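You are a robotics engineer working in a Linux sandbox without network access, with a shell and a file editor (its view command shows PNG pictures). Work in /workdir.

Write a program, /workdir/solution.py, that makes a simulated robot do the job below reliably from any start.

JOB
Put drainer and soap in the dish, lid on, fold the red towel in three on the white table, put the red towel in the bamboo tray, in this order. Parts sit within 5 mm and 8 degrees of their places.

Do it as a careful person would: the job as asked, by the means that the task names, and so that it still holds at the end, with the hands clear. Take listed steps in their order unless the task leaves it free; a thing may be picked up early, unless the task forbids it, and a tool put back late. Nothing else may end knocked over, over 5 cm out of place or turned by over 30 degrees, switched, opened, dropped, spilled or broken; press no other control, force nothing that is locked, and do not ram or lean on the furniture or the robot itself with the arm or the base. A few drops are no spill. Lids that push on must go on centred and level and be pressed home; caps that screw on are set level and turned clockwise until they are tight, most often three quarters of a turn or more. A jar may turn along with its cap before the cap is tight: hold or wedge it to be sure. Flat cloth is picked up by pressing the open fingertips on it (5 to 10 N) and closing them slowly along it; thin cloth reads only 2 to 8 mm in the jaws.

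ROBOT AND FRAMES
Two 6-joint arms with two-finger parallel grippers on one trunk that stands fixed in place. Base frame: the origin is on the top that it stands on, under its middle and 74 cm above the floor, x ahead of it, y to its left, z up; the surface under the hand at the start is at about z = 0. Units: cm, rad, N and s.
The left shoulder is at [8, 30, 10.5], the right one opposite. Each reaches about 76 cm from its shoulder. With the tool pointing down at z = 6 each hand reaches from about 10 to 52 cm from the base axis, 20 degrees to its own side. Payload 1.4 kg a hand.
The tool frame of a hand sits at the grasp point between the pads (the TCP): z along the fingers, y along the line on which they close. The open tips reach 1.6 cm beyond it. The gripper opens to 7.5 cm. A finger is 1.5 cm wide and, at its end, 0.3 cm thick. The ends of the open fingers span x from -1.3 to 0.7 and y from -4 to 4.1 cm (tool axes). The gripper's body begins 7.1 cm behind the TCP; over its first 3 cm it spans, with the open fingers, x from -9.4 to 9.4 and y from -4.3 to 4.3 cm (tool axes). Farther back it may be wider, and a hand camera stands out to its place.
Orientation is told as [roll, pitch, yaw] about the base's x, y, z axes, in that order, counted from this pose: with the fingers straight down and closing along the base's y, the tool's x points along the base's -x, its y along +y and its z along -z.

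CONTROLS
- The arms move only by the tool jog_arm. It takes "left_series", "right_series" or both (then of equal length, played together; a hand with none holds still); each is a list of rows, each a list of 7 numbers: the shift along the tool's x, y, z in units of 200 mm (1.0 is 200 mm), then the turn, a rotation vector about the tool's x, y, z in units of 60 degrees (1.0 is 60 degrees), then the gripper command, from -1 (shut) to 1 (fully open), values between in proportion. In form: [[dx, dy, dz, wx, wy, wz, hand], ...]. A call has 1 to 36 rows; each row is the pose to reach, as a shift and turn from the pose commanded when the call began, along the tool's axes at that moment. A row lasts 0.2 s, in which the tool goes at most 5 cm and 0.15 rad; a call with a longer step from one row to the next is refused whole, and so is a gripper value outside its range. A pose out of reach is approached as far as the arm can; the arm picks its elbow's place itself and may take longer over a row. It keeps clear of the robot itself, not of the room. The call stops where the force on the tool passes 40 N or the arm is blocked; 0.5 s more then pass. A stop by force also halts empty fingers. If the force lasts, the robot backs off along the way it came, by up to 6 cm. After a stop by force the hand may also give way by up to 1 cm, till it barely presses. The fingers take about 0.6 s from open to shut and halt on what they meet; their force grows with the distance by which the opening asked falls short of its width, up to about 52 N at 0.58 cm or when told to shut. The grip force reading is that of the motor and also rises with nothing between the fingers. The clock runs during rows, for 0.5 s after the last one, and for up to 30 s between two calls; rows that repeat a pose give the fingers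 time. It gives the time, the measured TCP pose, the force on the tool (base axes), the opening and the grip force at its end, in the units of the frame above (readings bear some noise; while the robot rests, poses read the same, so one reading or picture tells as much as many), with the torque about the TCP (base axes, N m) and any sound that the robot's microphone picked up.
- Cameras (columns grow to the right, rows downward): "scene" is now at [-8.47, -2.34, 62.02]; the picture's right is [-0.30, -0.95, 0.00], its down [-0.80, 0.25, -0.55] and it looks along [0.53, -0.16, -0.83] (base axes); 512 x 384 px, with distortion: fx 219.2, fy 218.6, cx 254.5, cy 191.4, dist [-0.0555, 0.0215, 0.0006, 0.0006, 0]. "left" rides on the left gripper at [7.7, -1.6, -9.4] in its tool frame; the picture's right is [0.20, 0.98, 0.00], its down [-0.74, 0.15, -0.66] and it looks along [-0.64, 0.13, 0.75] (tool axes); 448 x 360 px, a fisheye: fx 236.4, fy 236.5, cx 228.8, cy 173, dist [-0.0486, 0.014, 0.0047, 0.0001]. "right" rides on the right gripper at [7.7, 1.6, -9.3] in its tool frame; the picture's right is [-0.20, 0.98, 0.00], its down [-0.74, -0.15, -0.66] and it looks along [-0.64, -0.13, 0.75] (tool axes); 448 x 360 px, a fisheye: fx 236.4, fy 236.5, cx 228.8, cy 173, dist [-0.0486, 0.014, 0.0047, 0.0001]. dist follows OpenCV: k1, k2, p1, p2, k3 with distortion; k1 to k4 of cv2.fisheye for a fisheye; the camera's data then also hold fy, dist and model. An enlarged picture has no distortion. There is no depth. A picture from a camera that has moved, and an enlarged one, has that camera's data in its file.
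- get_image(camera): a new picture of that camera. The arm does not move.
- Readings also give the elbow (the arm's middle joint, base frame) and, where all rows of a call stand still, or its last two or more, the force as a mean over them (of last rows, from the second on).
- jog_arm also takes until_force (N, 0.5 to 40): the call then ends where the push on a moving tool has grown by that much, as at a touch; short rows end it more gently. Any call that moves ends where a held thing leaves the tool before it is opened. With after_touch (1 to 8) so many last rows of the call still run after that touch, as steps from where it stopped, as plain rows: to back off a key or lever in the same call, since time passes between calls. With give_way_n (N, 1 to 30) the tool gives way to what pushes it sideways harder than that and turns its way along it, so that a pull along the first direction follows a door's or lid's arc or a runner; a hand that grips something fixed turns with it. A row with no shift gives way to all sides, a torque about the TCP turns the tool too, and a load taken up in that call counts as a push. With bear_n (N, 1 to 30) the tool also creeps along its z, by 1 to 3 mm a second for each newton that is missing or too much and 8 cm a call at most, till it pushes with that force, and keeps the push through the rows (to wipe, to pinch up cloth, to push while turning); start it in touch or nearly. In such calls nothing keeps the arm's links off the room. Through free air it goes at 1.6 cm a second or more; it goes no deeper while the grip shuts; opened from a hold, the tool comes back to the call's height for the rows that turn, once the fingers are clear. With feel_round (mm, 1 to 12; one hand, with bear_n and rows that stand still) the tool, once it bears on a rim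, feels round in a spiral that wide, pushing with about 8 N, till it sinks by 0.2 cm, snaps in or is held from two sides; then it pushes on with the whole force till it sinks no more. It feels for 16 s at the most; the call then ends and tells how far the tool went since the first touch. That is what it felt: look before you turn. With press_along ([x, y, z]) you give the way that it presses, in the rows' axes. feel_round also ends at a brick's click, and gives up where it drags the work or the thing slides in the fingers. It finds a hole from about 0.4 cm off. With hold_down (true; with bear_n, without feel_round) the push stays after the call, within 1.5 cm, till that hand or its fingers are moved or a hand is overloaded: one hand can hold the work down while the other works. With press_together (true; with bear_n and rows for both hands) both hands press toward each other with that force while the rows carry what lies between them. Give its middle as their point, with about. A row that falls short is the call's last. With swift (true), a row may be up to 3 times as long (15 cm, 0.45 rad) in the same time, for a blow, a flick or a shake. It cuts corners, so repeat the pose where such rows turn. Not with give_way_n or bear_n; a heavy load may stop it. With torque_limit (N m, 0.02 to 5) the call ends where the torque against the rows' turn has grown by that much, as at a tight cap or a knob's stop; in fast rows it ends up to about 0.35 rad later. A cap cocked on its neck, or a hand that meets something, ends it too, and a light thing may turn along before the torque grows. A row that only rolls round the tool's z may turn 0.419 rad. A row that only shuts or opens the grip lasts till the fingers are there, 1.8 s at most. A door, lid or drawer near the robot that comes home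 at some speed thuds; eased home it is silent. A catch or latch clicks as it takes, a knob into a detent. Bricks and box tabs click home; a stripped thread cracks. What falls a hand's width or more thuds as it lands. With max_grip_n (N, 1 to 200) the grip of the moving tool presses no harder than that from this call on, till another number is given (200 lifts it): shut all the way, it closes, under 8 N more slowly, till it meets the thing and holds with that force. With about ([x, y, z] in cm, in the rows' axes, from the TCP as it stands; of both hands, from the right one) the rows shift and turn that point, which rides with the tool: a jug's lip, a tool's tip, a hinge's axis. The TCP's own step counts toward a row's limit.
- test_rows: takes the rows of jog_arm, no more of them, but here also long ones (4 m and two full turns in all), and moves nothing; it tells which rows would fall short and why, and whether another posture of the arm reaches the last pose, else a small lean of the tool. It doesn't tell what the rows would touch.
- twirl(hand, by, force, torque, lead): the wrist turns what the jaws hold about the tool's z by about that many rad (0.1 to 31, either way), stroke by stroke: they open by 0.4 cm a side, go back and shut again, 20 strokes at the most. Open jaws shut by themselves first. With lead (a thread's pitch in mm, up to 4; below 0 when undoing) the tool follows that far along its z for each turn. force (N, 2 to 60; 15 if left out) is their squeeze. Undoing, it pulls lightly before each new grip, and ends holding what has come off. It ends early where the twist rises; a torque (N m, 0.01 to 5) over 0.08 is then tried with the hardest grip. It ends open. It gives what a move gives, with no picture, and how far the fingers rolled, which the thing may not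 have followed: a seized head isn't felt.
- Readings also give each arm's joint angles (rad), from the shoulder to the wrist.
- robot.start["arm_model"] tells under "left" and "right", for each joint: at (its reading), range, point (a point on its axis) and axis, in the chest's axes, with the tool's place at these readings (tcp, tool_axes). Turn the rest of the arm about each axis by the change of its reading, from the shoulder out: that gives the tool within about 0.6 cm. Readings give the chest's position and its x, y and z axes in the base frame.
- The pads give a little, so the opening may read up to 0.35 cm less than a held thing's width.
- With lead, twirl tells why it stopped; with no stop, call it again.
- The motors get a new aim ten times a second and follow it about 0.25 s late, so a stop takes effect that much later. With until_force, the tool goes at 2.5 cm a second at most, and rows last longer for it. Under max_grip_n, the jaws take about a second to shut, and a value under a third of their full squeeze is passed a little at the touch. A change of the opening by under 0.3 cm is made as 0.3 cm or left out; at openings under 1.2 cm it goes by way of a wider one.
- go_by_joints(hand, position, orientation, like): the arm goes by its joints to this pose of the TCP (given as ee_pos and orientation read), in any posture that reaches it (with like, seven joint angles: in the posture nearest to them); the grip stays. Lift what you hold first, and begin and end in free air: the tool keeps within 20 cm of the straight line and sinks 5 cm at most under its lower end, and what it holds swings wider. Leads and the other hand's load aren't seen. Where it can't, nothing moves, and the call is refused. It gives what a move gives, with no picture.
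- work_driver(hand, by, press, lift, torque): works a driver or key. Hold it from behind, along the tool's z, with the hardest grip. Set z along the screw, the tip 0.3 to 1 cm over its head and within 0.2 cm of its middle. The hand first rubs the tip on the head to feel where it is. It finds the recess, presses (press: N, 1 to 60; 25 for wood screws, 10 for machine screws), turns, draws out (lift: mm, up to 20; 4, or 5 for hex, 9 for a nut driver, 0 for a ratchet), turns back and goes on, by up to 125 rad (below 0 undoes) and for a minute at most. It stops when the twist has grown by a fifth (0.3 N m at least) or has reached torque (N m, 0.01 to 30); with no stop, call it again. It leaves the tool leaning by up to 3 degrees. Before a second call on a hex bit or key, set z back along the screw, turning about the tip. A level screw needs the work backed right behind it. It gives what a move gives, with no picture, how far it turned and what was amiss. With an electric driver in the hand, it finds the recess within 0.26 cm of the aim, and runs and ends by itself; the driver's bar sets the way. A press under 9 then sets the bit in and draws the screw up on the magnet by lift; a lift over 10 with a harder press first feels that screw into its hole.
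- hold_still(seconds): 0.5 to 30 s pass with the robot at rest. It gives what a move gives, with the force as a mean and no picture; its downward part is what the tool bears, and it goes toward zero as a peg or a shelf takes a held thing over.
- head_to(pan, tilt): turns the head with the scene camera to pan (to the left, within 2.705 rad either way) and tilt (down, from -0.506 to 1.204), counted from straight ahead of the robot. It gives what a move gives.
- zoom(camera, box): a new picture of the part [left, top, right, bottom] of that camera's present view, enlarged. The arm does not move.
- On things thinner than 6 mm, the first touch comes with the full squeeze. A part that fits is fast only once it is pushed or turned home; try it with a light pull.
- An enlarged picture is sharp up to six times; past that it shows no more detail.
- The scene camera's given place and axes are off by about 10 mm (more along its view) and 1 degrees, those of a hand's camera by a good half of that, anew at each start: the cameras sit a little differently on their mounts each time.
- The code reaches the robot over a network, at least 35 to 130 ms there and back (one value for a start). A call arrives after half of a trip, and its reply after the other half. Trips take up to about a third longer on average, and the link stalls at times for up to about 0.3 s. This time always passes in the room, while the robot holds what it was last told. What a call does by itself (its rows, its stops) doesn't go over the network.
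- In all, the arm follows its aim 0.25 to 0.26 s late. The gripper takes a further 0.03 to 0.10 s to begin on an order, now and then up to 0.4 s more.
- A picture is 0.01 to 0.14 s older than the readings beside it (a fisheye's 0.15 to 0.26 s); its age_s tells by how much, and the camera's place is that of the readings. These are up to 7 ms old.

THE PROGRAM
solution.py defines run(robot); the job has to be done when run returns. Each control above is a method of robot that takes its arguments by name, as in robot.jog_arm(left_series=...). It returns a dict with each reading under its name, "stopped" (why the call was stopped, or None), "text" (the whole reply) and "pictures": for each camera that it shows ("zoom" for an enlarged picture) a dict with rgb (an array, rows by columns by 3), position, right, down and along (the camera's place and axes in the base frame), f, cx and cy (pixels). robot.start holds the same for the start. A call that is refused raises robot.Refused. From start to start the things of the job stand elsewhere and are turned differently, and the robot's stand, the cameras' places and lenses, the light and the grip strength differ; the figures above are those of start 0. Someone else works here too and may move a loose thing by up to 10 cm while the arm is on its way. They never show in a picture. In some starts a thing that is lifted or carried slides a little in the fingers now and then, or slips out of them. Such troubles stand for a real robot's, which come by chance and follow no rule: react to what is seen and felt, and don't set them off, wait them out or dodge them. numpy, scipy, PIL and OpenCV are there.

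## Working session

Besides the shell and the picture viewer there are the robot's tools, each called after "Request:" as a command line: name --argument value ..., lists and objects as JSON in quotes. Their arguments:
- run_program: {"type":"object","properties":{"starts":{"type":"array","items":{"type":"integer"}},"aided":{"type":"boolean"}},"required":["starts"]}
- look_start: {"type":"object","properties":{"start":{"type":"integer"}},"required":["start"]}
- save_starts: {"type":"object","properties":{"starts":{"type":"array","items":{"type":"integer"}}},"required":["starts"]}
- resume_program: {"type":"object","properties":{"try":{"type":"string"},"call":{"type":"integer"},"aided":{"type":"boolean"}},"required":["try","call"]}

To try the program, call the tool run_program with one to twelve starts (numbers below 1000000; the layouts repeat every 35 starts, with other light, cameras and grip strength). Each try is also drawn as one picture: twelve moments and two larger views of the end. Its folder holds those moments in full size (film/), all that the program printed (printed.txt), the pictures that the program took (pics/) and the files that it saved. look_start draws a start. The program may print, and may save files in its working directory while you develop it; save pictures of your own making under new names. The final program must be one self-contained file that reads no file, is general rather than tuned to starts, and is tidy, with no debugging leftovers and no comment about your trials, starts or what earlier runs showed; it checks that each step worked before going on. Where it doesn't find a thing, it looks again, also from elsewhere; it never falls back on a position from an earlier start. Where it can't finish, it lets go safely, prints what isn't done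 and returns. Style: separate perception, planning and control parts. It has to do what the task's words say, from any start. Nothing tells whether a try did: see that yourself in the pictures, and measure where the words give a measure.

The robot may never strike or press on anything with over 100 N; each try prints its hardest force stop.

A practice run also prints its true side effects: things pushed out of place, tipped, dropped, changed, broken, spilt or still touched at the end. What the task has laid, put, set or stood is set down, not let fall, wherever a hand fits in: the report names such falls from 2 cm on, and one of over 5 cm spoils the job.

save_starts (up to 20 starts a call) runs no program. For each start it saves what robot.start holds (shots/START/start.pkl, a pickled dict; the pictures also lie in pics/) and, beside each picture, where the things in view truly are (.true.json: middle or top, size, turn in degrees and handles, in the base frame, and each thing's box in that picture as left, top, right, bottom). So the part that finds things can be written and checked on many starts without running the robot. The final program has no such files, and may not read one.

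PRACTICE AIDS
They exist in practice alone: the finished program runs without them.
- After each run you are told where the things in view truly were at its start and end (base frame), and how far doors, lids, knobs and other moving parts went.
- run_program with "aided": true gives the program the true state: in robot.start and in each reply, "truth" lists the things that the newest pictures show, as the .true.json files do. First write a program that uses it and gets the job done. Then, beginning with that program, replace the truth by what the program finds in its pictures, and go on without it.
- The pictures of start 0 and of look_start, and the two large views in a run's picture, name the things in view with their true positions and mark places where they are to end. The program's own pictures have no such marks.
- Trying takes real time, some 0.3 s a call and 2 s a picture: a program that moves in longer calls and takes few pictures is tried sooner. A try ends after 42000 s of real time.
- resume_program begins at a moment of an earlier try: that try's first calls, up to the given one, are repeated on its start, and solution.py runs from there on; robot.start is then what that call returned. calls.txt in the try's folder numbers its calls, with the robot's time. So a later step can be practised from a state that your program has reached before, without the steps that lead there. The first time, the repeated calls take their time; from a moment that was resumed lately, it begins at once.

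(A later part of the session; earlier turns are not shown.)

```bash
cd /workdir && sed -n 1,520p solution.py
```

```text
"""Assemble the soap dish, fold the towel in three and lay it in the tray.

Lengths are in cm and angles in rad, in the robot's base frame. A pose is a pair (position, rotation matrix).
The file has five parts: geometry, control, perception, planning and the job itself.
"""
import itertools
import re
from contextlib import suppress
from dataclasses import dataclass, field, replace
from functools import partial

import cv2
import numpy as np
from scipy import ndimage
from scipy.optimize import least_squares
from scipy.spatial.transform import Rotation

HANDS = ("left", "right")
SIDE = {"left": 1.0, "right": -1.0}
UP = np.array([0.0, 0.0, 1.0])


class Failed(Exception):
    """A step did not work out."""


# ======================================================================================================================
# Geometry and the model of the arms
# ======================================================================================================================

DOWN = np.diag([-1.0, 1.0, -1.0])
OPEN = 7.5
TIP = np.array([0.1, 0.0, 1.6])
SHOULDER_HEIGHT, SHOULDER_OUT = 10.48, 2.0
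UPPER_ARM, FOREARM, WRIST, ELBOW_BEND = 26.4, 25.23, 7.4, 0.2403
WRIST_TO_TCP = np.array([4.41, 0.0, 16.63])
LIMITS = np.array([[-2.58, 3.02], [-1.536, 2.059], [0.5, 3.054], [-1.536, 1.536], [0.035, 3.107], [-2.059, 2.059]])
DEAD_BAND = np.array([0.006, 0.013, 0.010, 0.011, 0.002, 0.006])
STIFFNESS = np.array([8000.0, 8000.0, 8000.0, 1000.0, 1000.0, 1000.0])
PARKED = np.array([0.0, -0.62, 1.42, 1.0, np.pi / 2, 0.0])
OUT_OF_THE_WAY = np.array([0.0, -0.62, 0.0, 0.0, np.pi / 2, 0.0])
LOOKOUT = np.array([0.0, 0.1, 1.25, 1.5, np.pi / 2, 0.0])
POLE_RADIUS, FOOT_RADIUS, FOOT_HEIGHT = 2.2, 5.0, 6.5

# Spheres that cover an arm: link (0 base, 1 upper arm, 2 forearm, 3 wrist, 4 tool), place in its frame, radius.
ARM_SPHERES = np.array([
    [0, 0, 0, 2, 6], [0, 0, 0, 6, 5.9], [0, 1.9, 0, 9.1, 5.9], [0, 0, 7, 0, 3], [0, 1.3, -7.7, 1.1, 4.7],
    [1, 0, 0, 5.5, 4.8], [1, 0, 0, 14, 3.6], [1, 0, 0, 21, 4.4], [1, 0, 0, 26.4, 5],
    [2, -3, -1.5, 6, 4.3], [2, -2.1, 0.5, 12, 3], [2, -2, 0.5, 17, 2.8], [2, -1.8, 0.5, 22, 2.6],
    [3, -0.6, -1, -0.4, 3.5], [3, -0.6, -1, 5.6, 3], [3, -7.4, 0, 7.2, 3.1],
    [4, -4.4, 0, -14.3, 3.2], [4, -4.4, 0, -10, 3.2], [4, -8.4, 4, -8.5, 2], [4, -8.4, -4, -8.5, 2],
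    [4, -0.8, 3.3, -8.3, 1.9], [4, -0.8, -3.3, -8.3, 1.9], [4, 3.5, -0.8, -10.5, 1.3], [4, 7.9, -1.7, -10.5, 2.2]])
LINK = ARM_SPHERES[:, 0].astype(int)
RADII = ARM_SPHERES[:, 4]
OWN_BODY = np.flatnonzero((LINK == 0) | ((LINK == 1) & (ARM_SPHERES[:, 3] < 18)))
OWN_HAND = np.flatnonzero(LINK >= 3)


def turn_about(axis, angle):
    """Rotation matrices about a base axis (0, 1, 2) for an angle or an array of them."""
    angle = np.asarray(angle, float)
    first, second = (axis + 1) % 3, (axis + 2) % 3
    out = np.zeros(angle.shape + (3, 3))
    out[..., axis, axis] = 1.0
    out[..., first, first] = out[..., second, second] = np.cos(angle)
    out[..., second, first] = np.sin(angle)
    out[..., first, second] = -np.sin(angle)
    return out


def rotation_vector(rot):
    return Rotation.from_matrix(rot).as_rotvec()


def rotation_matrix(vector):
    return Rotation.from_rotvec(vector).as_matrix()


def unit(vector):
    return np.asarray(vector, float) / np.linalg.norm(vector, axis=-1, keepdims=True)


def heading(vector):
    return np.arctan2(vector[..., 1], vector[..., 0])


def direction(angle):
    return np.stack([np.cos(angle), np.sin(angle)], -1)


def normal(vector):
    """A plane vector turned left by a right angle."""
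    return np.stack([-vector[..., 1], vector[..., 0]], -1)


def wrap(angle, period=2 * np.pi):
    return (angle + period / 2) % period - period / 2


def at_height(xy, z):
    xy = np.asarray(xy, float)[..., :2]
    return np.concatenate([xy, np.broadcast_to(z, xy.shape[:-1])[..., None]], -1)


def tool_axes(yaw, tilt=0.0, toward=None):
    """The fingers down and turned by yaw, then swung up by tilt so that they point to the heading `toward`."""
    toward = yaw if toward is None else toward
    return turn_about(2, toward) @ turn_about(1, -np.asarray(tilt)) @ turn_about(2, np.asarray(yaw) - toward) @ DOWN


def standing(xy, yaw, height=0.0):
    return at_height(xy, height), turn_about(2, yaw)


def yaw_of(pose):
    return heading(pose[1][..., 0])


def placed(points, pose):
    return pose[0] + points @ pose[1].T


def compose(outer, inner):
    return placed(inner[0], outer), outer[1] @ inner[1]


def inverted(pose):
    return -pose[0] @ pose[1], pose[1].T


def raised(pose, by):
    return pose[0] + by * UP, pose[1]


def distance(first, second):
    """How far apart two places are, seen from above."""
    return np.linalg.norm(np.asarray(first, float)[..., :2] - np.asarray(second, float)[..., :2], axis=-1)


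def square_grid(centre, half, step):
    line = np.arange(-half, half + step / 2, step)
    return np.asarray(centre, float)[:2] + np.stack(np.meshgrid(line, line), -1)


def every(*choices):
    """All combinations of one value from each of these, a row for each."""
    return np.array(list(itertools.product(*choices)))


def hinge(value):
    return np.maximum(value, 0)


def at_site(sites, ahead, across):
    """A point given in the axes of a site, which is a place on the table with a heading: (x, y, yaw)."""
    along = direction(sites[..., 2])
    return sites[..., :2] + np.asarray(ahead)[..., None] * along + np.asarray(across)[..., None] * normal(along)


def site_between(left, right):
    return np.append((left[:2] + right[:2]) / 2, heading(normal(right - left)))


def blend(first, second, share):
    """The pose that lies this share of the way from the first to the second."""
    turn = rotation_vector(first[1].T @ second[1])
    return first[0] + (second[0] - first[0]) * share, first[1] @ rotation_matrix(turn * share)


def tip_of(pose):
    """The point between the fingertips."""
    return pose[0] + pose[1] @ TIP


def tcp_for(tip, rot):
    return np.asarray(tip, float) - rot @ TIP


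def arm_base(hand):
    return np.array([6.0, 30.0 * SIDE[hand], 0.0])


def bearing(hand, point):
    return heading(np.asarray(point, float)[..., :2] - arm_base(hand)[:2])


def link_frames(hand, joints):
    """Origins and axes of the five links, the tool last, for one set of joint angles or an array of them."""
    q = np.moveaxis(np.asarray(joints, float), -1, 0)
    base = turn_about(2, -SIDE[hand] * q[0])
    upper = base @ turn_about(1, q[1])
    fore = base @ turn_about(1, q[1] + q[2] - ELBOW_BEND)
    wrist = base @ turn_about(1, q[1] + q[2] + q[3])
    tool = wrist @ turn_about(0, -SIDE[hand] * (q[4] - np.pi / 2)) @ turn_about(2, -SIDE[hand] * q[5])
    shoulder = arm_base(hand) + SHOULDER_HEIGHT * UP + SHOULDER_OUT * base[..., 0]
    elbow = shoulder + UPPER_ARM * upper[..., 2]
    knuckle = elbow + FOREARM * fore[..., 2]
    tcp = knuckle + WRIST * wrist[..., 2] + tool @ WRIST_TO_TCP
    origins = np.stack([np.broadcast_to(arm_base(hand), tcp.shape), shoulder, elbow, knuckle, tcp], -2)
    return origins, np.stack([base, upper, fore, wrist, tool], -3)


def forward(hand, joints):
    origins, axes = link_frames(hand, joints)
    return origins[..., 4, :], axes[..., 4, :, :]


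def inverse(hand, position, rot):
    """Joint angles (elbow up) for one pose or an array of them; NaN where the arm is too short."""
    wrist = position - rot @ WRIST_TO_TCP - arm_base(hand) - SHOULDER_HEIGHT * UP
    azimuth = heading(wrist)
    local = turn_about(2, -azimuth) @ rot
    pitch = np.arctan2(local[..., 0, 2], local[..., 2, 2]) % (2 * np.pi)
    sideways = -np.arcsin(np.clip(local[..., 1, 2], -1, 1))
    roll = np.arctan2(local[..., 1, 0], local[..., 1, 1])
    out = np.hypot(wrist[..., 0], wrist[..., 1]) - SHOULDER_OUT - WRIST * np.sin(pitch)
    up = wrist[..., 2] - WRIST * np.cos(pitch)
    cosine = (out ** 2 + up ** 2 - UPPER_ARM ** 2 - FOREARM ** 2) / (2 * UPPER_ARM * FOREARM)
    cosine = np.where(np.abs(cosine) <= 1, cosine, np.nan)
    elbow = np.arccos(cosine)
    shoulder = np.arctan2(out, up) - np.arctan2(FOREARM * np.sin(elbow), UPPER_ARM + FOREARM * cosine)
    return np.stack([-SIDE[hand] * azimuth, shoulder, elbow + ELBOW_BEND, pitch - shoulder - elbow - ELBOW_BEND,
                     np.pi / 2 - SIDE[hand] * sideways, -SIDE[hand] * roll], -1)


def joint_room(joints):
    """How far the joints are from their nearest end; negative where the pose is out of reach."""
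    return np.nan_to_num(np.minimum(joints - LIMITS[:, 0], LIMITS[:, 1] - joints).min(-1), nan=-1.0)


def pose_room(hand, position, rot):
    return joint_room(inverse(hand, position, rot))


def falls_short(hand, pose, farther, higher):
    """Whether the pose would be out of reach if it were so much farther out and higher."""
    return pose_room(hand, pose[0] + at_height(farther * direction(bearing(hand, pose[0])), higher), pose[1]) < 0.02


def leaning(hand, pose, by):
    """The pose with the fingers swung outward, away from the arm's base."""
    return pose[0], rotation_matrix(-by * at_height(normal(direction(bearing(hand, pose[0]))), 0.0)) @ pose[1]


def reaching(hand, pose, most_lean):
    """Joint angles for a pose, with the tool leaning outward as little as it has to; None if that is too much."""
    options = (inverse(hand, *leaning(hand, pose, lean)) for lean in np.arange(0, most_lean + 1e-6, 0.02))
    return next((joints for joints in options if joint_room(joints) > 0.02), None)


def within_reach(hand, pose):
    """The pose with the tool leaning outward as far as it has to."""
    joints = reaching(hand, pose, 0.6)
    return pose if joints is None else forward(hand, joints)


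def pressing(hand, pose, force):
    """The command with which the soft joints press the fingertips, at rest at this pose, down with this force."""
    joints = inverse(hand, *pose[:2])
    levers = (tip_of(forward(hand, joints + 1e-4 * np.eye(6))) - tip_of(forward(hand, joints)))[:, 2] / 1e-4
    return (*forward(hand, np.clip(joints - force * levers / STIFFNESS, *(LIMITS.T + [[0.01], [-0.01]]))), *pose[2:])


def arm_spheres(hand, joints, opening=0.0):
    """Centres and radii of spheres that cover the arm; the last eight are the fingers, the very last two their tips."""
    origins, axes = link_frames(hand, np.nan_to_num(joints))
    half = opening / 2
    fingers = np.array([[x, side * (half + y), z, radius] for x, y, z, radius in
                        ((-2.6, 1.0, -5.5, 1.7), (-1.5, 0.7, -3.0, 1.3), (-0.7, 0.4, -0.8, 1.0), (-0.3, 0.1, 0.9, 0.7))
                        for side in (-1, 1)])
    places = np.vstack([ARM_SPHERES[:, 1:4] * [1, SIDE[hand], 1], fingers[:, :3]])
    links = np.append(LINK, [4] * len(fingers))
    centres = origins[..., links, :] + np.einsum("...kab,kb->...ka", axes[..., links, :, :], places)
    return centres, np.append(RADII, fingers[:, 3])


def sphere_gap(first, second):
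    apart = np.linalg.norm(first[0][..., :, None, :] - second[0][..., None, :, :], axis=-1)
    return (apart - first[1][:, None] - second[1]).min((-1, -2))


def body_gap(points):
    """How far points near the table are from the arms' base plates and the camera pole."""
    plates = np.abs(np.abs(points[..., :2]) - (6, 30)) - (4.5, 10.5)
    return np.minimum(np.linalg.norm(np.maximum(plates, 0), axis=-1), distance(points, (0, 0)) - 5.5)


def own_gap(spheres):
    """The least gap between an arm's hand and its own base, and between the arm and the camera pole."""
    centres, radii = spheres
    hand = np.append(OWN_HAND, np.arange(len(RADII), len(radii)))
    to_base = sphere_gap((centres[..., hand, :], radii[hand]), (centres[..., OWN_BODY, :], radii[OWN_BODY]))
    pole = np.where(centres[..., 2] - radii < FOOT_HEIGHT, FOOT_RADIUS, POLE_RADIUS)
    return np.minimum(to_base, (np.hypot(centres[..., 0], centres[..., 1]) - radii - pole).min(-1))


# ======================================================================================================================
# Control
# ======================================================================================================================

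class Arms:
    """Moves the arms along paths of poses and keeps track of the pose and opening that each one was last told."""

    ROWS, ROW_SHIFT, ROW_TURN = 36, 4.9, 0.147
    SWING = np.array([0.7, 1, 1, 1, 1, 0.7])

    def __init__(self, robot):
        self.robot = robot
        self.reading = robot.start
        self.aim = {hand: self.pose(hand) for hand in HANDS}
        self.opening = {hand: OPEN if self.width(hand) > 1 else 0.0 for hand in HANDS}

    def pose(self, hand):
        turned = Rotation.from_euler("xyz", self.reading[f"{hand}_orientation"]).as_matrix()
        return np.array(self.reading[f"{hand}_ee_pos"], float), turned @ DOWN

    def joints(self, hand):
        return np.delete(self.reading[f"{hand}_joint angles"], 2)

    def width(self, hand):
        return self.reading[f"{hand}_width"]

    def call(self, control, **arguments):
        try:
            reply = getattr(self.robot, control)(**arguments)
        except self.robot.Refused as reason:
            raise Failed(f"the robot refused {control}: {reason}") from reason
        if "left_ee_pos" in reply:
            self.reading = reply
        return reply

    def steps(self, paths, shift, turn):
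        """Cuts paths of equal length into rows that both hands can play together."""
        rows = {hand: [] for hand in paths}
        last = {hand: (*self.aim[hand], self.opening[hand]) for hand in paths}
        for points in zip(*paths.values()):
            goals = {hand: (np.asarray(p[0], float), p[1], p[2] if len(p) > 2 else last[hand][2])
                     for hand, p in zip(paths, points)}
            count = max(max(np.linalg.norm(goal[0] - last[hand][0]) / shift,
                            np.linalg.norm(rotation_vector(last[hand][1].T @ goal[1])) / turn, 1)
                        for hand, goal in goals.items())
            count = int(np.ceil(count))
            for hand, goal in goals.items():
                rows[hand] += [(*blend(last[hand], goal, (k + 1) / count), goal[2]) for k in range(count)]
            last = goals
        return rows

    def eased(self, hand, rows):
        """The rows with a start and a stop that take one swing of the hanging towel, and so don't set it swinging."""
        rows = [(*self.aim[hand], rows[0][2])] + rows
        progress = np.cumsum(np.convolve(np.ones(len(rows) - 1), self.SWING / self.SWING.sum()))
        index = np.minimum(progress.astype(int), len(rows) - 2)
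        return [(*blend(rows[k], rows[k + 1], share), rows[k + 1][2]) for k, share in zip(index, progress - index)]

    def follow(self, paths, shift=ROW_SHIFT, turn=ROW_TURN, ease=False, **options):
        """Plays paths of (position, rotation[, opening]); tells whether the hands got to their ends."""
        rows = self.steps(paths, shift, turn)
        if ease:
            rows = {hand: self.eased(hand, series) for hand, series in rows.items()}
        for _ in range(8):
            done = self.jog({hand: series[:self.ROWS] for hand, series in rows.items()}, **options)
            rows = self.steps({hand: series[done:] for hand, series in rows.items()}, self.ROW_SHIFT, self.ROW_TURN)
            if not done or not any(rows.values()):
                return done > 0
        return False

    def jog(self, rows, **options):
        """Plays one call, which ends where a row falls short. Gives the number of rows played; 0 after a mishap."""
        before = {hand: self.joints(hand) for hand in rows}
        series = {f"{hand}_series": [self.encode(hand, *row) for row in rows[hand]] for hand in rows}
        reply = self.call("jog_arm", **series, **options)
        short = re.search(r"out of reach.*?row (\d+)", reply["text"])
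        done = int(short[1]) if short else max(map(len, rows.values()))
        for hand, path in rows.items():
            self.aim[hand], self.opening[hand] = path[done - 1][:2], path[0 if reply["stopped"] else done - 1][2]
            if reply["stopped"] or f"{hand} hand out of reach" in reply["text"]:
                self.resync(hand, before[hand])
        miss = max(np.linalg.norm(self.aim[hand][0] - path[done - 1][0]) for hand, path in rows.items())
        return 0 if reply["stopped"] or miss > 2.5 else done

    def encode(self, hand, position, rot, opening):
        start, axes = self.aim[hand]
        row = [*(axes.T @ (position - start) / 20), *(rotation_vector(axes.T @ rot) / (np.pi / 3)),
               np.clip(2 * opening / OPEN - 1, -1, 1)]
        return [float(value) for value in row]

    def resync(self, hand, earlier_joints):
        """Works out the command from the readings: a joint trails it by its friction, the way that it last moved."""
        joints = self.joints(hand)
        self.aim[hand] = forward(hand, joints + DEAD_BAND * np.clip((joints - earlier_joints) / 0.01, -1, 1))

    def check_aim(self, hand):
        """A hand that rests in free air is where it was told to be."""
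        if np.linalg.norm(self.aim[hand][0] - self.pose(hand)[0]) > 2.5:
            self.resync(hand, self.joints(hand))

    def go(self, goals, **options):
        return self.follow({hand: [goal] for hand, goal in goals.items()}, **options)

    def set_jaws(self, hands, opening, **options):
        return self.go({hand: (*self.aim[hand], opening) for hand in hands}, **options)

    def overshoot(self, hand, pose):
        """The command that brings the readings to this pose in spite of the joints' friction."""
        joints = reaching(hand, pose, 0.16)
        if joints is None:
            raise Failed(f"the {hand} hand cannot reach its aim")
        return (*forward(hand, joints + DEAD_BAND * np.clip((joints - self.joints(hand)) / 0.004, -1, 1)), *pose[2:])

    def leading(self, hand, path):
        """The commands that keep the readings on a path of poses in spite of the joints' friction."""
        commands, last = [], self.joints(hand)
        lead = np.nan_to_num(inverse(hand, *self.aim[hand]) - last)
        for joints in (inverse(hand, *pose) for pose in path):
            lead, last = np.clip(lead + DEAD_BAND * (joints - last) / 0.004, -DEAD_BAND, DEAD_BAND), joints
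            commands.append(forward(hand, joints + lead))
        return commands

    def track(self, paths, **options):
        """Like `follow`, with the readings, rather than the command, on the paths."""
        return self.follow({hand: self.leading(hand, path) for hand, path in paths.items()}, **options)

    def settle(self, goals, shift=2.0, **options):
        """A short, straight move that ends with the readings, rather than the command, at the goals."""
        return self.go({hand: self.overshoot(hand, goal) for hand, goal in goals.items()}, shift=shift, **options)

    def approach(self, hand, goal, trim, shift=1.0):
        """One of a series of short moves in free air. `trim` makes up for earlier misses; gives the next trim."""
        self.settle({hand: (goal[0] + trim, *goal[1:])}, shift)
        return np.clip(trim + 0.45 * (goal[0] - self.pose(hand)[0]), -0.5, 0.5)

    def insist(self, hand, goal):
        """Makes up for the joints' give under a steady load, by commanding them on by what they lag."""
        for _ in range(3):
            lag = np.clip(np.nan_to_num(inverse(hand, *goal) - self.joints(hand)), -0.09, 0.09)
            joints = np.clip(inverse(hand, *self.aim[hand]) + lag, *(LIMITS.T + [[0.02], [-0.02]]))
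            if np.all(np.abs(lag) < DEAD_BAND + 0.008) or joint_room(joints) < 0:
                return
            if not self.go({hand: forward(hand, joints)}, shift=1.0, turn=0.04):
                return

# ======================================================================================================================
# Perception: cameras and colours
# ======================================================================================================================

@dataclass
class View:
    """A picture with its camera.

    The columns of `axes` are the picture's right, its down and the line of sight; `hidden` marks the robot itself.
    """
    rgb: np.ndarray
    position: np.ndarray
    axes: np.ndarray
    matrix: np.ndarray
    distortion: np.ndarray
    fisheye: bool
    hidden: np.ndarray = False

    @classmethod
    def of(cls, picture):
        matrix = np.array([[picture["f"], 0, picture["cx"]], [0, picture.get("fy", picture["f"]), picture["cy"]],
                           [0, 0, 1.0]])
        axes = Rotation.from_matrix(np.array([picture["right"], picture["down"], picture["along"]]).T).as_matrix()
        return cls(np.asarray(picture["rgb"]), np.array(picture["position"], float), axes, matrix,
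                   np.array(picture.get("dist", np.zeros(5)), float), picture.get("model") == "fisheye")

    def moved(self, correction):
        """The same picture from a camera that is shifted and turned by six numbers in its own axes."""
        return replace(self, position=self.position + self.axes @ correction[:3],
                       axes=self.axes @ rotation_matrix(correction[3:]))

    def project(self, points):
        local = (np.asarray(points, float) - self.position) @ self.axes
        across = np.maximum(np.hypot(local[..., 0], local[..., 1]), 1e-9)
        if self.fisheye:
            angle = np.arctan2(across, local[..., 2])
            flat = local[..., :2] * (angle * np.polyval([*self.distortion[::-1], 1], angle ** 2) / across)[..., None]
        else:
            k1, k2, p1, p2, k3 = self.distortion
            x, y = np.moveaxis(local[..., :2] / np.maximum(local[..., 2:], 1e-3), -1, 0)
            r2 = x * x + y * y
            gain = np.polyval([k3, k2, k1, 1], np.minimum(r2, 3.0))
            flat = np.stack([x * gain + 2 * p1 * x * y + p2 * (r2 + 2 * x * x),
                             y * gain + 2 * p2 * x * y + p1 * (r2 + 2 * y * y)], -1)
        return flat * self.matrix[[0, 1], [0, 1]] + self.matrix[:2, 2]

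    def rays(self, pixels):
        pixels = np.asarray(pixels, float)
        flat = (pixels - self.matrix[:2, 2]) / self.matrix[[0, 1], [0, 1]]
        if self.fisheye:
            angle = radius = np.maximum(np.linalg.norm(flat, axis=-1, keepdims=True), 1e-9)
            for _ in range(6):
                angle = radius / np.polyval([*self.distortion[::-1], 1], angle ** 2)
            local = np.concatenate([flat / radius * np.sin(angle), np.cos(angle)], -1)
        else:
            if self.distortion.any():
                flat = cv2.undistortPoints(pixels.reshape(-1, 1, 2), self.matrix, self.distortion).reshape(flat.shape)
            local = unit(at_height(flat, 1.0))
        return local @ self.axes.T

    def on_plane(self, pixels, height):
        """Where the pixels' rays meet the level plane at this height."""
        rays = self.rays(pixels)
        return self.position + rays * ((height - self.position[2]) / np.minimum(rays[..., 2], -1e-3))[..., None]

    def sees(self, points, border=2):
        pixels = self.project(points)
        ahead = (np.asarray(points, float) - self.position) @ self.axes[:, 2] > 0.5
        return ahead & np.all((pixels >= border) & (pixels < np.array(self.rgb.shape[1::-1]) - 1 - border), -1)


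def sample(image, pixels):
    """Interpolated values of an image at an array of pixel places."""
    pixels = np.asarray(pixels, np.float32)
    grid = pixels.reshape(-1, pixels.shape[-2], 2) if pixels.ndim > 1 else pixels.reshape(1, 1, 2)
    values = cv2.remap(image, grid, None, cv2.INTER_LINEAR, borderMode=cv2.BORDER_REPLICATE)
    return values.reshape(pixels.shape[:-1] + image.shape[2:])
```

```bash
cd /workdir && sed -n 520,1000p solution.py
```

```text
def scale_at(view, point):
    """Pixels to a centimetre."""
    return np.linalg.norm(view.project(point + 0.1 * view.axes[:, 0]) - view.project(point)) * 10


def hull_mask(view, groups, margin=0.0):
    """The pixels inside the convex hull of any of these groups of pixels, or within a margin of it."""
    mask = np.zeros(view.rgb.shape[:2], np.uint8)
    for pixels in groups:
        hull = cv2.convexHull(np.clip(np.round(pixels), -4000, 4000).astype(np.int32).reshape(-1, 2))
        cv2.fillPoly(mask, [hull], 1)
        cv2.polylines(mask, [hull], True, 1, 1 + int(2 * margin))
    return mask.astype(bool)


# Each material's hue, how far that may stray (degrees), and its least saturation in the shade and in glare.
COLOURS = {"red": (6, 14, 0.38, 0.32), "wood": (35, 13, 0.29, 0.16), "teal": (160, 48, 0.12, 0.12),
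           "purple": (276, 42, 0.12, 0.12), "leaf": (150, 40, 0.25, 0.25)}
FINGERTIP = np.array([0.48, 0.17, 1.6])
FINGER = np.array([[0.55, 0, 1.6], [0.55, 0.35, 1.6], [-0.6, 0, 1.6], [0.6, 0, -1], [-1.3, 0, -1], [0.5, 2.4, -5],
                   [0.5, 2.6, -7], [0.3, 0, -7], [-4, 0, -7], [-4, 2.6, -7], [-0.3, 1.3, -2]])
PLATE_HOLES = np.array([[4, 21, 0.1], [8, 21, 0.1], [4, 25, 0.1], [8, 25, 0.1], [4, 35, 0.1], [4, 39, 0.1]])


def white_point(rgb):
    """The colour of the bright, nearly grey surfaces in a picture, with a mean of one."""
    pixels = rgb[::3, ::3].reshape(-1, 3).astype(np.float32)
    high, low = pixels.max(1), pixels.min(1)
    pixels = pixels[(high < 250) & (low > 0.55 * high) & (low > 40)]
    if len(pixels) < 200:
        return None
    pixels = pixels[pixels.sum(1) >= np.percentile(pixels.sum(1), 60)]
    return np.median(pixels / pixels.mean(1, keepdims=True), 0)


def balanced(rgb, white):
    """The picture as floats without its colour cast; burnt-out pixels stay white."""
    rgb = rgb.astype(np.float32)
    burnt = np.clip((rgb.max(-1, keepdims=True) - 240) / 15, 0, 1) * (rgb.min(-1, keepdims=True) > 190)
    return (rgb / white * (1 - burnt) + rgb.max(-1, keepdims=True) * burnt).astype(np.float32) / 255


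def colour_strength(rgb, material):
    """How much each pixel looks like the material, from 0 to 1."""
    hue, spread, *saturations = COLOURS[material]
    hsv = cv2.cvtColor(cv2.GaussianBlur(rgb, (0, 0), 0.8), cv2.COLOR_RGB2HSV)
    saturation = np.interp(hsv[..., 2], (0.55, 0.85), saturations).astype(np.float32)
    by_hue = 0.5 + (spread - np.abs(wrap(hsv[..., 0] - hue, 360))) / (0.6 * spread)
    by_saturation = 0.5 + (hsv[..., 1] - saturation) / np.minimum(1.2 * saturation, 0.2)
    by_chroma = hsv[..., 1] * hsv[..., 2] / 0.045 - 0.5
    return np.clip(np.minimum(np.minimum(by_hue, by_saturation), by_chroma), 0, 1)


def colour_mask(rgb, material):
    return colour_strength(rgb, material) > 0.5


def fingertips(pose, opening):
    """The two corners of the fingers that stand out farthest in the hand's own picture."""
    return pose[0] + (FINGERTIP + [0, opening / 2, 0]) * [[1, -1, 1], [1, 1, 1]] @ pose[1].T


def find_fingertip(brightness, guess):
    """The apex of the dark finger that reaches up to about this pixel, or None where the contrast is poor."""
    zoom, (left, top) = 4, np.round(guess).astype(int) - (28, 24)
    window = cv2.resize(brightness[top:top + 64, left:left + 56], None, fx=zoom, fy=zoom, interpolation=cv2.INTER_CUBIC)
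    dark, bright = np.percentile(window, 6), np.percentile(window[:40 * zoom], 30)
    if bright < 1.7 * dark + 0.06:
        return None
    labels, _ = ndimage.label(window < (1.2 * dark + 0.8 * bright) / 2)
    at_foot = np.bincount(labels[-1], minlength=2)[1:]
    rows, columns = np.nonzero(labels == at_foot.argmax() + 1)
    if not at_foot.any() or rows.min() == 0:
        return None
    apex = rows < rows.min() + 2 * zoom
    return (np.array([columns[apex].mean(), rows.min()]) + 0.5) / zoom - 0.5 + (left, top)


def fit_camera(view, points, pixels, spread, noise):
    """Moves the camera, in units of `spread`, until it shows the points at these pixels."""
    def misses(x):
        return np.append((view.moved(x * spread).project(points) - pixels).ravel() / noise, x)

    return least_squares(misses, np.zeros(6))


def mount_correction(view, tips, brightness):
    """The shift of a hand's camera that puts the fingertips where its picture shows them, or None."""
    found = [find_fingertip(brightness, pixel) for pixel in view.project(tips)]
    if any(pixel is None for pixel in found):
        return None
    spread = np.array([0.3, 0.3, 0.75, 0.008, 0.008, 0.008])
    fit = fit_camera(view, tips, found, spread, 0.5)
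    return fit.x * spread if fit.cost < 14 else None


def find_holes(view, holes):
    """Pairs of a base plate's hole and the pixel at which a close-up shows it."""
    brightness = cv2.GaussianBlur(view.rgb.max(-1), (0, 0), 1.0)
    size = np.linalg.norm(view.project(holes[0] + [0, 0.55, 0]) - view.project(holes[0]))
    plate = cv2.morphologyEx(brightness, cv2.MORPH_OPEN, np.ones((int(2 * size), int(2 * size))))
    table = np.percentile(brightness, 80)
    labels, _ = ndimage.label((brightness - plate > 0.35 * (table - plate)) & (plate < 0.62 * table))
    spots = []
    for index, box in enumerate(ndimage.find_objects(labels), 1):
        rows, columns = np.nonzero(labels[box] == index)
        extent = np.array([np.ptp(columns), np.ptp(rows)]) + 1
        if extent.min() > 0.7 * size and extent.max() < 1.5 * size and len(rows) > 0.65 * extent.prod():
            spots.append((columns.mean() + box[1].start, rows.mean() + box[0].start))
    if not spots:
        return []
    offsets = np.array(spots)[None] - view.project(holes)[:, None]
    misses = np.linalg.norm(offsets[None] - offsets.reshape(-1, 1, 1, 2), axis=-1)
    votes = (misses.min(2) < 1.2 * size).sum(1) - np.linalg.norm(offsets.reshape(-1, 2), axis=1) / (7 * size)
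    misses = misses[votes.argmax()]
    return [(hole, spots[row.argmin()]) for hole, row in zip(holes, misses) if row.min() < 1.2 * size]


def scene_correction(whole, close_ups):
    """The shift of the scene camera that puts the holes of the base plates where the close-ups show them, or None."""
    holes, pixels = [], []
    for hand, view in close_ups.items():
        found = find_holes(view, PLATE_HOLES * [1, SIDE[hand], 1])
        if len(found) < 3:
            return None
        holes += [hole for hole, _ in found]
        pixels += [whole.project(view.on_plane(pixel, 0.0)) for _, pixel in found]
    spread = np.array([0.6, 0.6, 0.9, 0.011, 0.011, 0.011])
    holes, pixels = np.array(holes), np.array(pixels)
    while len(holes) >= 6:
        fit = fit_camera(whole, holes, pixels, spread, 0.08)
        misses = np.linalg.norm(fit.fun[:-6].reshape(-1, 2), axis=1)
        if misses.max() < 4:
            return fit.x * spread
        holes, pixels = np.delete(holes, misses.argmax(), 0), np.delete(pixels, misses.argmax(), 0)
    return None


def robot_mask(view, camera, arms):
    """The part of a picture that the robot hides."""
    if camera in HANDS:
        finger = FINGER + [0, arms.width(camera) / 2, 0]
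        fingers = [view.project(placed(finger * [1, side, 1], arms.pose(camera))) for side in (-1, 1)]
        unlit = ndimage.binary_opening(view.rgb.max(-1) < 0.1, iterations=4)
        return hull_mask(view, fingers, 3) | ndimage.binary_dilation(unlit, iterations=4)
    groups = []
    for hand in HANDS:
        for centre, radius in list(zip(*arm_spheres(hand, arms.joints(hand), arms.width(hand))))[5:]:
            ray = unit(centre - view.position)
            if ray @ view.axes[:, 2] > 0.5:
                across = unit(np.cross(ray, view.axes[:, 1]))
                ring = direction(np.arange(0, 6.2, 0.52)) @ np.stack([across, np.cross(ray, across)])
                groups.append(view.project(centre + radius * ring))
    return hull_mask(view, groups)


class Eyes:
    """Takes pictures, and gives them free of colour cast and with the cameras' places corrected."""

    def __init__(self, arms):
        self.arms = arms
        self.white = {camera: np.ones(3) for camera in ("scene", *HANDS)}
        self.correction = {camera: np.zeros(6) for camera in self.white}
        self.mounts = {hand: [] for hand in HANDS}
        for camera, picture in arms.reading.get("pictures", {}).items():
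            self.develop(camera, picture)

    def develop(self, camera, picture):
        view = View.of(picture)
        white = white_point(view.rgb)
        if white is not None:
            self.white[camera] = white
        view.rgb = balanced(view.rgb, self.white[camera])
        if camera in HANDS and self.arms.opening[camera] == OPEN and len(self.mounts[camera]) < 5:
            tips = fingertips(self.arms.pose(camera), self.arms.width(camera))
            mount = mount_correction(view, tips, view.rgb.max(-1))
            if mount is not None:
                self.mounts[camera].append(mount)
                self.correction[camera] = np.median(self.mounts[camera], 0)
        return self.corrected(camera, view)

    def corrected(self, camera, view):
        view = view.moved(self.correction[camera])
        return replace(view, hidden=robot_mask(view, camera, self.arms))

    def look(self, camera):
        return self.develop(camera, self.arms.call("get_image", camera=camera)["pictures"][camera])

    def enlarge(self, camera, whole, points):
        """A close-up that holds these points; `whole` is a picture of that camera from where it is now."""
        pixels = whole.project(np.reshape(points, (-1, 3)))
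        frame = np.array(whole.rgb.shape[1::-1], float)
        size = frame * np.clip((np.ptp(pixels, axis=0) / frame).max(), 1 / 6, 0.98)
        corner = np.clip((pixels.min(0) + pixels.max(0) - size) / 2, 0, frame - size - 0.01)
        reply = self.arms.call("zoom", camera=camera, box=[float(value) for value in (*corner, *(corner + size))])
        view = View.of(reply["pictures"]["zoom"])
        view.rgb = balanced(view.rgb, self.white[camera])
        return self.corrected(camera, view)

    def calibrate_scene(self):
        """Corrects the scene camera's place by the base plates, which have to be in view."""
        self.correction["scene"] = np.zeros(6)
        whole = self.look("scene")
        plates = {hand: self.enlarge("scene", whole, arm_base(hand) + [[-6, -13, 0], [6, 13, 0]]) for hand in HANDS}
        correction = scene_correction(whole, plates)
        if correction is not None:
            self.correction["scene"] = correction
        return correction is not None
# ======================================================================================================================
# Perception: rigid things
# ======================================================================================================================

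def rounded_ring(half_length, half_width, radius, height):
    angles = np.radians(np.arange(0, 91, 15)[None] + np.arange(0, 360, 90)[:, None])
    corners = np.array([[1, 1], [-1, 1], [-1, -1], [1, -1]]) * (half_length - radius, half_width - radius)
    return at_height((corners[:, None] + radius * direction(angles)).reshape(-1, 2), height)


def bulged_ring(half_length, half_width, power, height):
    rays = direction(np.radians(np.arange(0, 360, 7.5)))
    return at_height(rays / np.linalg.norm(rays, power, axis=1, keepdims=True) * (half_length, half_width), height)


class Shape:
    """A thing as the convex hull of some rings. Its origin is the middle of its foot, and x runs along its length.

    Below `mirrors` its sides show the table rather than their own colour.
    """

    def __init__(self, name, material, height, rings, mirrors=-1.0):
        self.name, self.material, self.height, self.mirrors = name, material, height, mirrors
        self.points = np.concatenate(rings)
        self.half = self.points[:, :2].max(0)


DISH = Shape("dish", "teal", 1.3, [bulged_ring(6.17, 4.56, 4.9, 0.1), bulged_ring(6.2, 4.59, 4.9, 0.3),
                                   rounded_ring(5.05, 3.45, 1.65, 1.2)])
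DRAINER = Shape("drainer", "wood", 1.3, [rounded_ring(4.2, 2.6, 0.1, height) for height in (0.55, 1.3)])
SOAP = Shape("soap", "purple", 1.9, [rounded_ring(3.1 - inset, 2.0 - inset, 0.6 - inset, height)
                                     for inset, height in ((0.3, 0.08), (0, 0.55), (0, 1.35), (0.3, 1.82))])
LID = Shape("lid", "teal", 6.3, [rounded_ring(5.67 - inset, 4.07 - inset, 2.1 - inset, height)
                                 for inset, height in ((0, 0), (0, 3.6), (0.13, 4.0), (0.6, 4.2))], mirrors=3.0)
TRAY = Shape("tray", "wood", 2.8, [rounded_ring(18.5 - inset, 12.5 - inset, 1.6 - inset, height)
                                   for inset, height in ((0.2, 0), (0, 0.4), (0, 2.6), (0.2, 2.8))])
THINGS = (TRAY, DISH, LID, SOAP, DRAINER)
TABLE_HALF = np.array([69.0, 35.0])
SEAT = {DRAINER: 0.6, SOAP: 1.9, LID: 0.5}


def outline(view, shape, pose, count=96):
    """Evenly spaced points of the thing's outline as this camera sees it, in the thing's own frame."""
    rays = placed(shape.points, pose) - view.position
    along = unit(rays.mean(0))
    right = unit(np.cross(view.axes[:, 1], along))
    flat = rays @ np.stack([right, np.cross(along, right)], 1) / (rays @ along)[:, None]
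    hull = cv2.convexHull(flat.astype(np.float32), returnPoints=False)[:, 0]
    hull = np.append(hull, hull[0])
    length = np.append(0, np.cumsum(np.linalg.norm(np.diff(flat[hull], axis=0), axis=1)))
    marks = np.linspace(0, length[-1], count, endpoint=False)
    return np.stack([np.interp(marks, length, column) for column in shape.points[hull].T], 1)


def silhouette(view, shape, pose, margin=0.0):
    pixels = view.project(placed(outline(view, shape, pose, 48), pose))
    return hull_mask(view, [pixels], margin * scale_at(view, pose[0]))


def material_map(view, shape):
    """Where the picture shows the thing's material, with its slots filled in."""
    strength = colour_strength(view.rgb, shape.material)
    if shape is DRAINER:
        slot = int(0.45 * view.matrix[0, 0] / (view.position[2] / max(-view.axes[2, 2], 0.6))) | 1
        disc = cv2.getStructuringElement(cv2.MORPH_ELLIPSE, (slot + 2, slot + 2))
        strength = cv2.morphologyEx(strength, cv2.MORPH_CLOSE, disc)
    return strength


def edges_near(rgb, strength, hidden, pixels, reach):
    """For each point of an outline: its outward normal, the edge's place, whether there is one, whether it is hidden.

    The edge is the steepest change of colour close to where the material ends.
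    """
    outward = -normal(unit(np.roll(pixels, -1, 0) - np.roll(pixels, 1, 0)))
    along = np.linspace(-1.4, 1.4, 57) * reach
    places = pixels[:, None] + outward[:, None] * along[:, None]
    step = along[1] - along[0]
    blur = max(1.0 / step, 1.0)
    profile = sample(strength, places)
    fall = -ndimage.gaussian_filter1d(profile, blur, axis=1, order=1) * blur * 2.5
    beyond = np.maximum.accumulate(ndimage.uniform_filter1d(profile, 5, axis=1)[:, ::-1], 1)[:, ::-1]
    beyond = beyond[:, np.minimum(np.arange(57) + int(3 * blur) + 2, 56)]
    best = (fall * (1.05 - beyond) * (np.abs(along) <= reach)).argmax(1)
    change = np.linalg.norm(ndimage.gaussian_filter1d(sample(rgb, places), blur, axis=1, order=1), axis=-1)
    weight = ((change + 1e-4) * np.exp(-((along - along[best, None]) / max(2.5, step)) ** 2)) ** 6
    edges = pixels + outward * (weight @ along / weight.sum(1))[:, None]
    inside = np.all((edges > 3) & (edges < np.array(strength.shape[::-1]) - 4), 1)
    found, within = fall[np.arange(len(pixels)), best] > 0.2, sample(rgb, pixels - 3 * outward)
    washed_out = ~found & ((within.min(-1) > 0.93) | (within.max(-1) < 0.17))
    return outward, edges, found, (sample(hidden, edges) > 0.1) | (sample(hidden, pixels) > 0.1) | ~inside | washed_out


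def shifted(pose, change):
    return pose[0] + change[:3], rotation_matrix(change[3:]) @ pose[1]


ON_TABLE = np.array([5, 5, 1e-3, 1e-4, 1e-4, 1])


def fit_outline(view, shape, pose, spread=ON_TABLE, hidden=False, reaches=(1.2, 0.6, 0.3, 0.25)):
    """The pose near this one in which the outline lies on the picture's edges.

    Also gives the share of the outline's visible part that agrees, and the share of it that is visible. Glare eats
    into glazed things, so on them an edge well inside the outline counts for little.
    """
    strength, hidden = material_map(view, shape), (view.hidden | hidden).astype(np.float32)
    change, glare = np.zeros(6), 2.0 if shape.material == "teal" else 50.0
    for reach in reaches:
        now = shifted(pose, change * spread)
        points = outline(view, shape, now)
        scale = scale_at(view, now[0])
        outward, edges, found, unknown = edges_near(view.rgb, strength, hidden, view.project(placed(points, now)),
                                                    max(reach * scale, 2.5))
        unknown |= points[:, 2] < shape.mirrors
        found, noise = found & ~unknown, max(0.03, 0.006 * shape.half[0]) * scale + 0.5

        def misses(x):
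            return ((view.project(placed(points, shifted(pose, x * spread))) - edges) * outward).sum(1)

        def costs(x):
            error = misses(x)[found] / (noise + 0.25 * (reach - reaches[-1]) * scale)
            error = np.where(error > 0, glare * np.tanh(error / glare), error)
            return np.append(np.sign(error) * np.sqrt(np.log1p(error ** 2)) * 0.6, x)

        change = least_squares(costs, change, method="lm", diff_step=1e-4, xtol=1e-4).x
    agrees = found & (np.abs(misses(change)) < 2 * noise)
    return shifted(pose, change * spread), agrees.sum() / max((~unknown).sum(), 1), (~unknown).mean()


def search_outline(view, shape, pose, reach, turns=(0.0,), hidden=False):
    """The pose, slid by up to `reach` and turned, whose outline best parts the material from what is round it."""
    strength, known = material_map(view, shape), (~(view.hidden | hidden)).astype(np.float32)
    band = 0.09 * shape.half[0] + 0.1
    slides = at_height(square_grid((0, 0), reach, band * 0.8).reshape(-1, 2), 0.0)
    best = (-np.inf, pose)
    for turn in turns:
        turned = (pose[0], turn_about(2, turn) @ pose[1])
        points = outline(view, shape, turned, 40)
        pixels = view.project(placed(points, turned))
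        outward = -normal(unit(np.roll(pixels, -1, 0) - np.roll(pixels, 1, 0))) * band * scale_at(view, pose[0])
        keep = points[:, 2] >= shape.mirrors
        pixels = view.project(placed(points[keep], turned) + slides[:, None])
        inner, outer = pixels - outward[keep], pixels + outward[keep]
        weight = sample(known, inner) * sample(known, outer)
        scores = ((sample(strength, inner) - sample(strength, outer)) * weight).sum(1) / (weight.sum(1) + 20)
        if scores.max() > best[0]:
            best = (scores.max(), (pose[0] + slides[scores.argmax()], turned[1]))
    return best[1], best[0]


def find_table(view):
    """The pose of the table top: the rectangle that is brighter than its surroundings all along its edge."""
    length, width = (2 * TABLE_HALF).astype(int)
    white = np.log(view.rgb.min(-1) + 0.05)
    known = (view.rgb.max(-1) > 0.15) & ~colour_mask(view.rgb, "red") & ~colour_mask(view.rgb, "teal")
    best = (-np.inf, None)
    for yaw in np.radians(np.arange(0, 180, 1.0)):
        grid = placed(at_height(square_grid((0, 0), 120, 1.0), 0.0), standing((25, 10), yaw))
        pixels = view.project(grid)
        values, seen = sample(white, pixels), sample(known.astype(np.float32), pixels) * view.sees(grid)
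        score = 0.0
        for axis, span, gap in ((0, length, width), (1, width, length)):
            rise = np.clip(np.roll(values, -1, axis) - np.roll(values, 1, axis), -0.25, 0.25)
            rise *= np.roll(seen, -1, axis) * np.roll(seen, 1, axis)
            rise = ndimage.uniform_filter1d(rise, span, 1 - axis, mode="constant") * span
            score += ndimage.shift(rise, np.eye(2)[axis] * gap / 2, order=0)
            score -= ndimage.shift(rise, -np.eye(2)[axis] * gap / 2, order=0)
        if score.max() > best[0]:
            best = (score.max(), standing(grid.reshape(-1, 3)[score.argmax()], yaw))
    return best[1]


def table_margin(table, points):
    """How far inside the table's edge the points are."""
    local = (np.asarray(points, float)[..., :2] - table[0][:2]) @ table[1][:2, :2]
    return (TABLE_HALF - np.abs(local)).min(-1)


def patches(view, table, material, size, height, without=False):
    """The places on the table where most of a material lies within about `size`, the best first."""
    grid = at_height(square_grid((35, 10), 85, 0.5), height)
    strength = colour_strength(view.rgb, material) * ~(view.hidden | without)
    amount = sample(strength.astype(np.float32), view.project(grid)) * view.sees(grid)
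    amount *= (table_margin(table, grid) > -1) & (grid[..., 0] > 2)
    amount = cv2.GaussianBlur(amount, (0, 0), size)
    peaks = (amount == ndimage.maximum_filter(amount, int(3 * size) | 1)) & (amount > 0.1)
    return grid[peaks][np.argsort(-amount[peaks])][:, :2]
# ======================================================================================================================
# Perception: the scene
# ======================================================================================================================

ALL_TURNS = np.radians(np.arange(0, 180, 10))
IN_AIR = np.array([1.5, 1.5, 1.0, 0.05, 0.05, 0.1])
ASKEW = np.array([1.5, 1.5, 1.0, 0.13, 0.13, 0.15])
FIRST_SIGHT = np.array([1.5, 1.5, 0.45, 0.03, 0.03, 0.1])
NEXT_SIGHT = np.array([1.0, 1.0, 0.15, 0.02, 0.02, 0.05])
REVISITED = np.array([0.6, 0.6, 0.12, 0.008, 0.008, 0.03])
IN_HAND = np.array([0.5, 0.5, 0.4, 0.04, 0.04, 0.05])


@dataclass
class Scene:
    """What is known of the table top: the things' poses, other tall things, and points of the towel with its height."""
    table: tuple
    poses: dict = field(default_factory=dict)
    clutter: list = field(default_factory=list)
    cloth: np.ndarray = field(default_factory=lambda: np.zeros((0, 3)))

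    def rest_height(self, shape, xy):
        return SEAT[shape] if shape in SEAT and DISH in self.poses and self.within_rim(xy) else 0.0

    def seat(self, shape):
        """Where a part belongs."""
        return raised(self.poses[DISH], SEAT[shape])

    def seat_error(self, shape):
        """How a part is off its place: in x, in y and in its turn."""
        pose, seat = self.poses[shape], self.seat(shape)
        return np.append((pose[0] - seat[0])[:2], wrap(yaw_of(pose) - yaw_of(seat), np.pi))

    def within_rim(self, xy):
        return np.all(np.abs(placed(at_height(xy, 0.0), inverted(self.poses[DISH]))[:2]) < DISH.half - 1.2)

    def in_dish(self, shape):
        return self.within_rim(self.poses[shape][0])

    def on_dish(self, shape):
        """Whether any of the part lies over the dish."""
        points = placed(0.9 * shape.points, compose(inverted(self.poses[DISH]), self.poses[shape]))
        return np.all(np.abs(points[:, :2]) < DISH.half - 0.5, 1).any()


def confusing(view, shape, poses):
    """The part of a picture in which other things cover this one's outline or blend with it."""
    mask = np.zeros(view.rgb.shape[:2], bool)
    for other, pose in poses.items():
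        above = shape in poses and pose[0][2] + other.height > poses[shape][0][2] + shape.height + 0.2
        if other is not shape and (above or other.material == shape.material) and view.sees(pose[0], -200):
            mask |= silhouette(view, other, pose, 0.25)
    return mask


def around(pose, shape, margin):
    return placed(shape.points * (1 + margin / np.append(shape.half, shape.height)), pose)


def fit_on_table(view, shape, pose, scene, reach, turns):
    hidden = confusing(view, shape, {**scene.poses, shape: pose})
    pose, _ = search_outline(view, shape, pose, reach, turns, hidden)
    pose = standing(pose[0], yaw_of(pose), scene.rest_height(shape, pose[0]))
    reaches = (2.0, 1.0, 0.6) if shape is TRAY else (0.9, 0.5, 0.3, 0.25)
    pose, agrees, visible = fit_outline(view, shape, pose, ON_TABLE, hidden, reaches)
    return standing(pose[0], yaw_of(pose), pose[0][2]), agrees * min(visible / 0.2, 1)


def find_thing(eyes, camera, whole, shape, scene):
    """Looks for a thing where it was last seen, then wherever its colour shows. Gives its pose, or None."""
    sure, best = 0.88 if shape.material == "teal" else 0.7, (None, 0.5)
    if shape in scene.poses:
        last = scene.poses[shape]
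        last = standing(last[0], yaw_of(last), scene.rest_height(shape, last[0]))
        view = eyes.enlarge(camera, whole, around(last, shape, 2.5))
        best = max(best, fit_on_table(view, shape, last, scene, 1.0, (-0.12, 0.0, 0.12)), key=lambda fit: fit[1])
    others = {other: pose for other, pose in scene.poses.items() if other.material == shape.material}
    size = 16 if shape is TRAY else 5
    for xy in patches(whole, scene.table, shape.material, size, 1.0, confusing(whole, shape, others))[:4]:
        if best[1] > sure:
            break
        view = eyes.enlarge(camera, whole, at_height(square_grid(xy, shape.half[0] + 5, 2), 1.0))
        near_dish = shape in SEAT and DISH in scene.poses and distance(xy, scene.poses[DISH][0]) < 7
        fits = [fit_on_table(view, shape, standing(xy, 0.0, height), scene, 0.25 * size + 2.5, ALL_TURNS)
```

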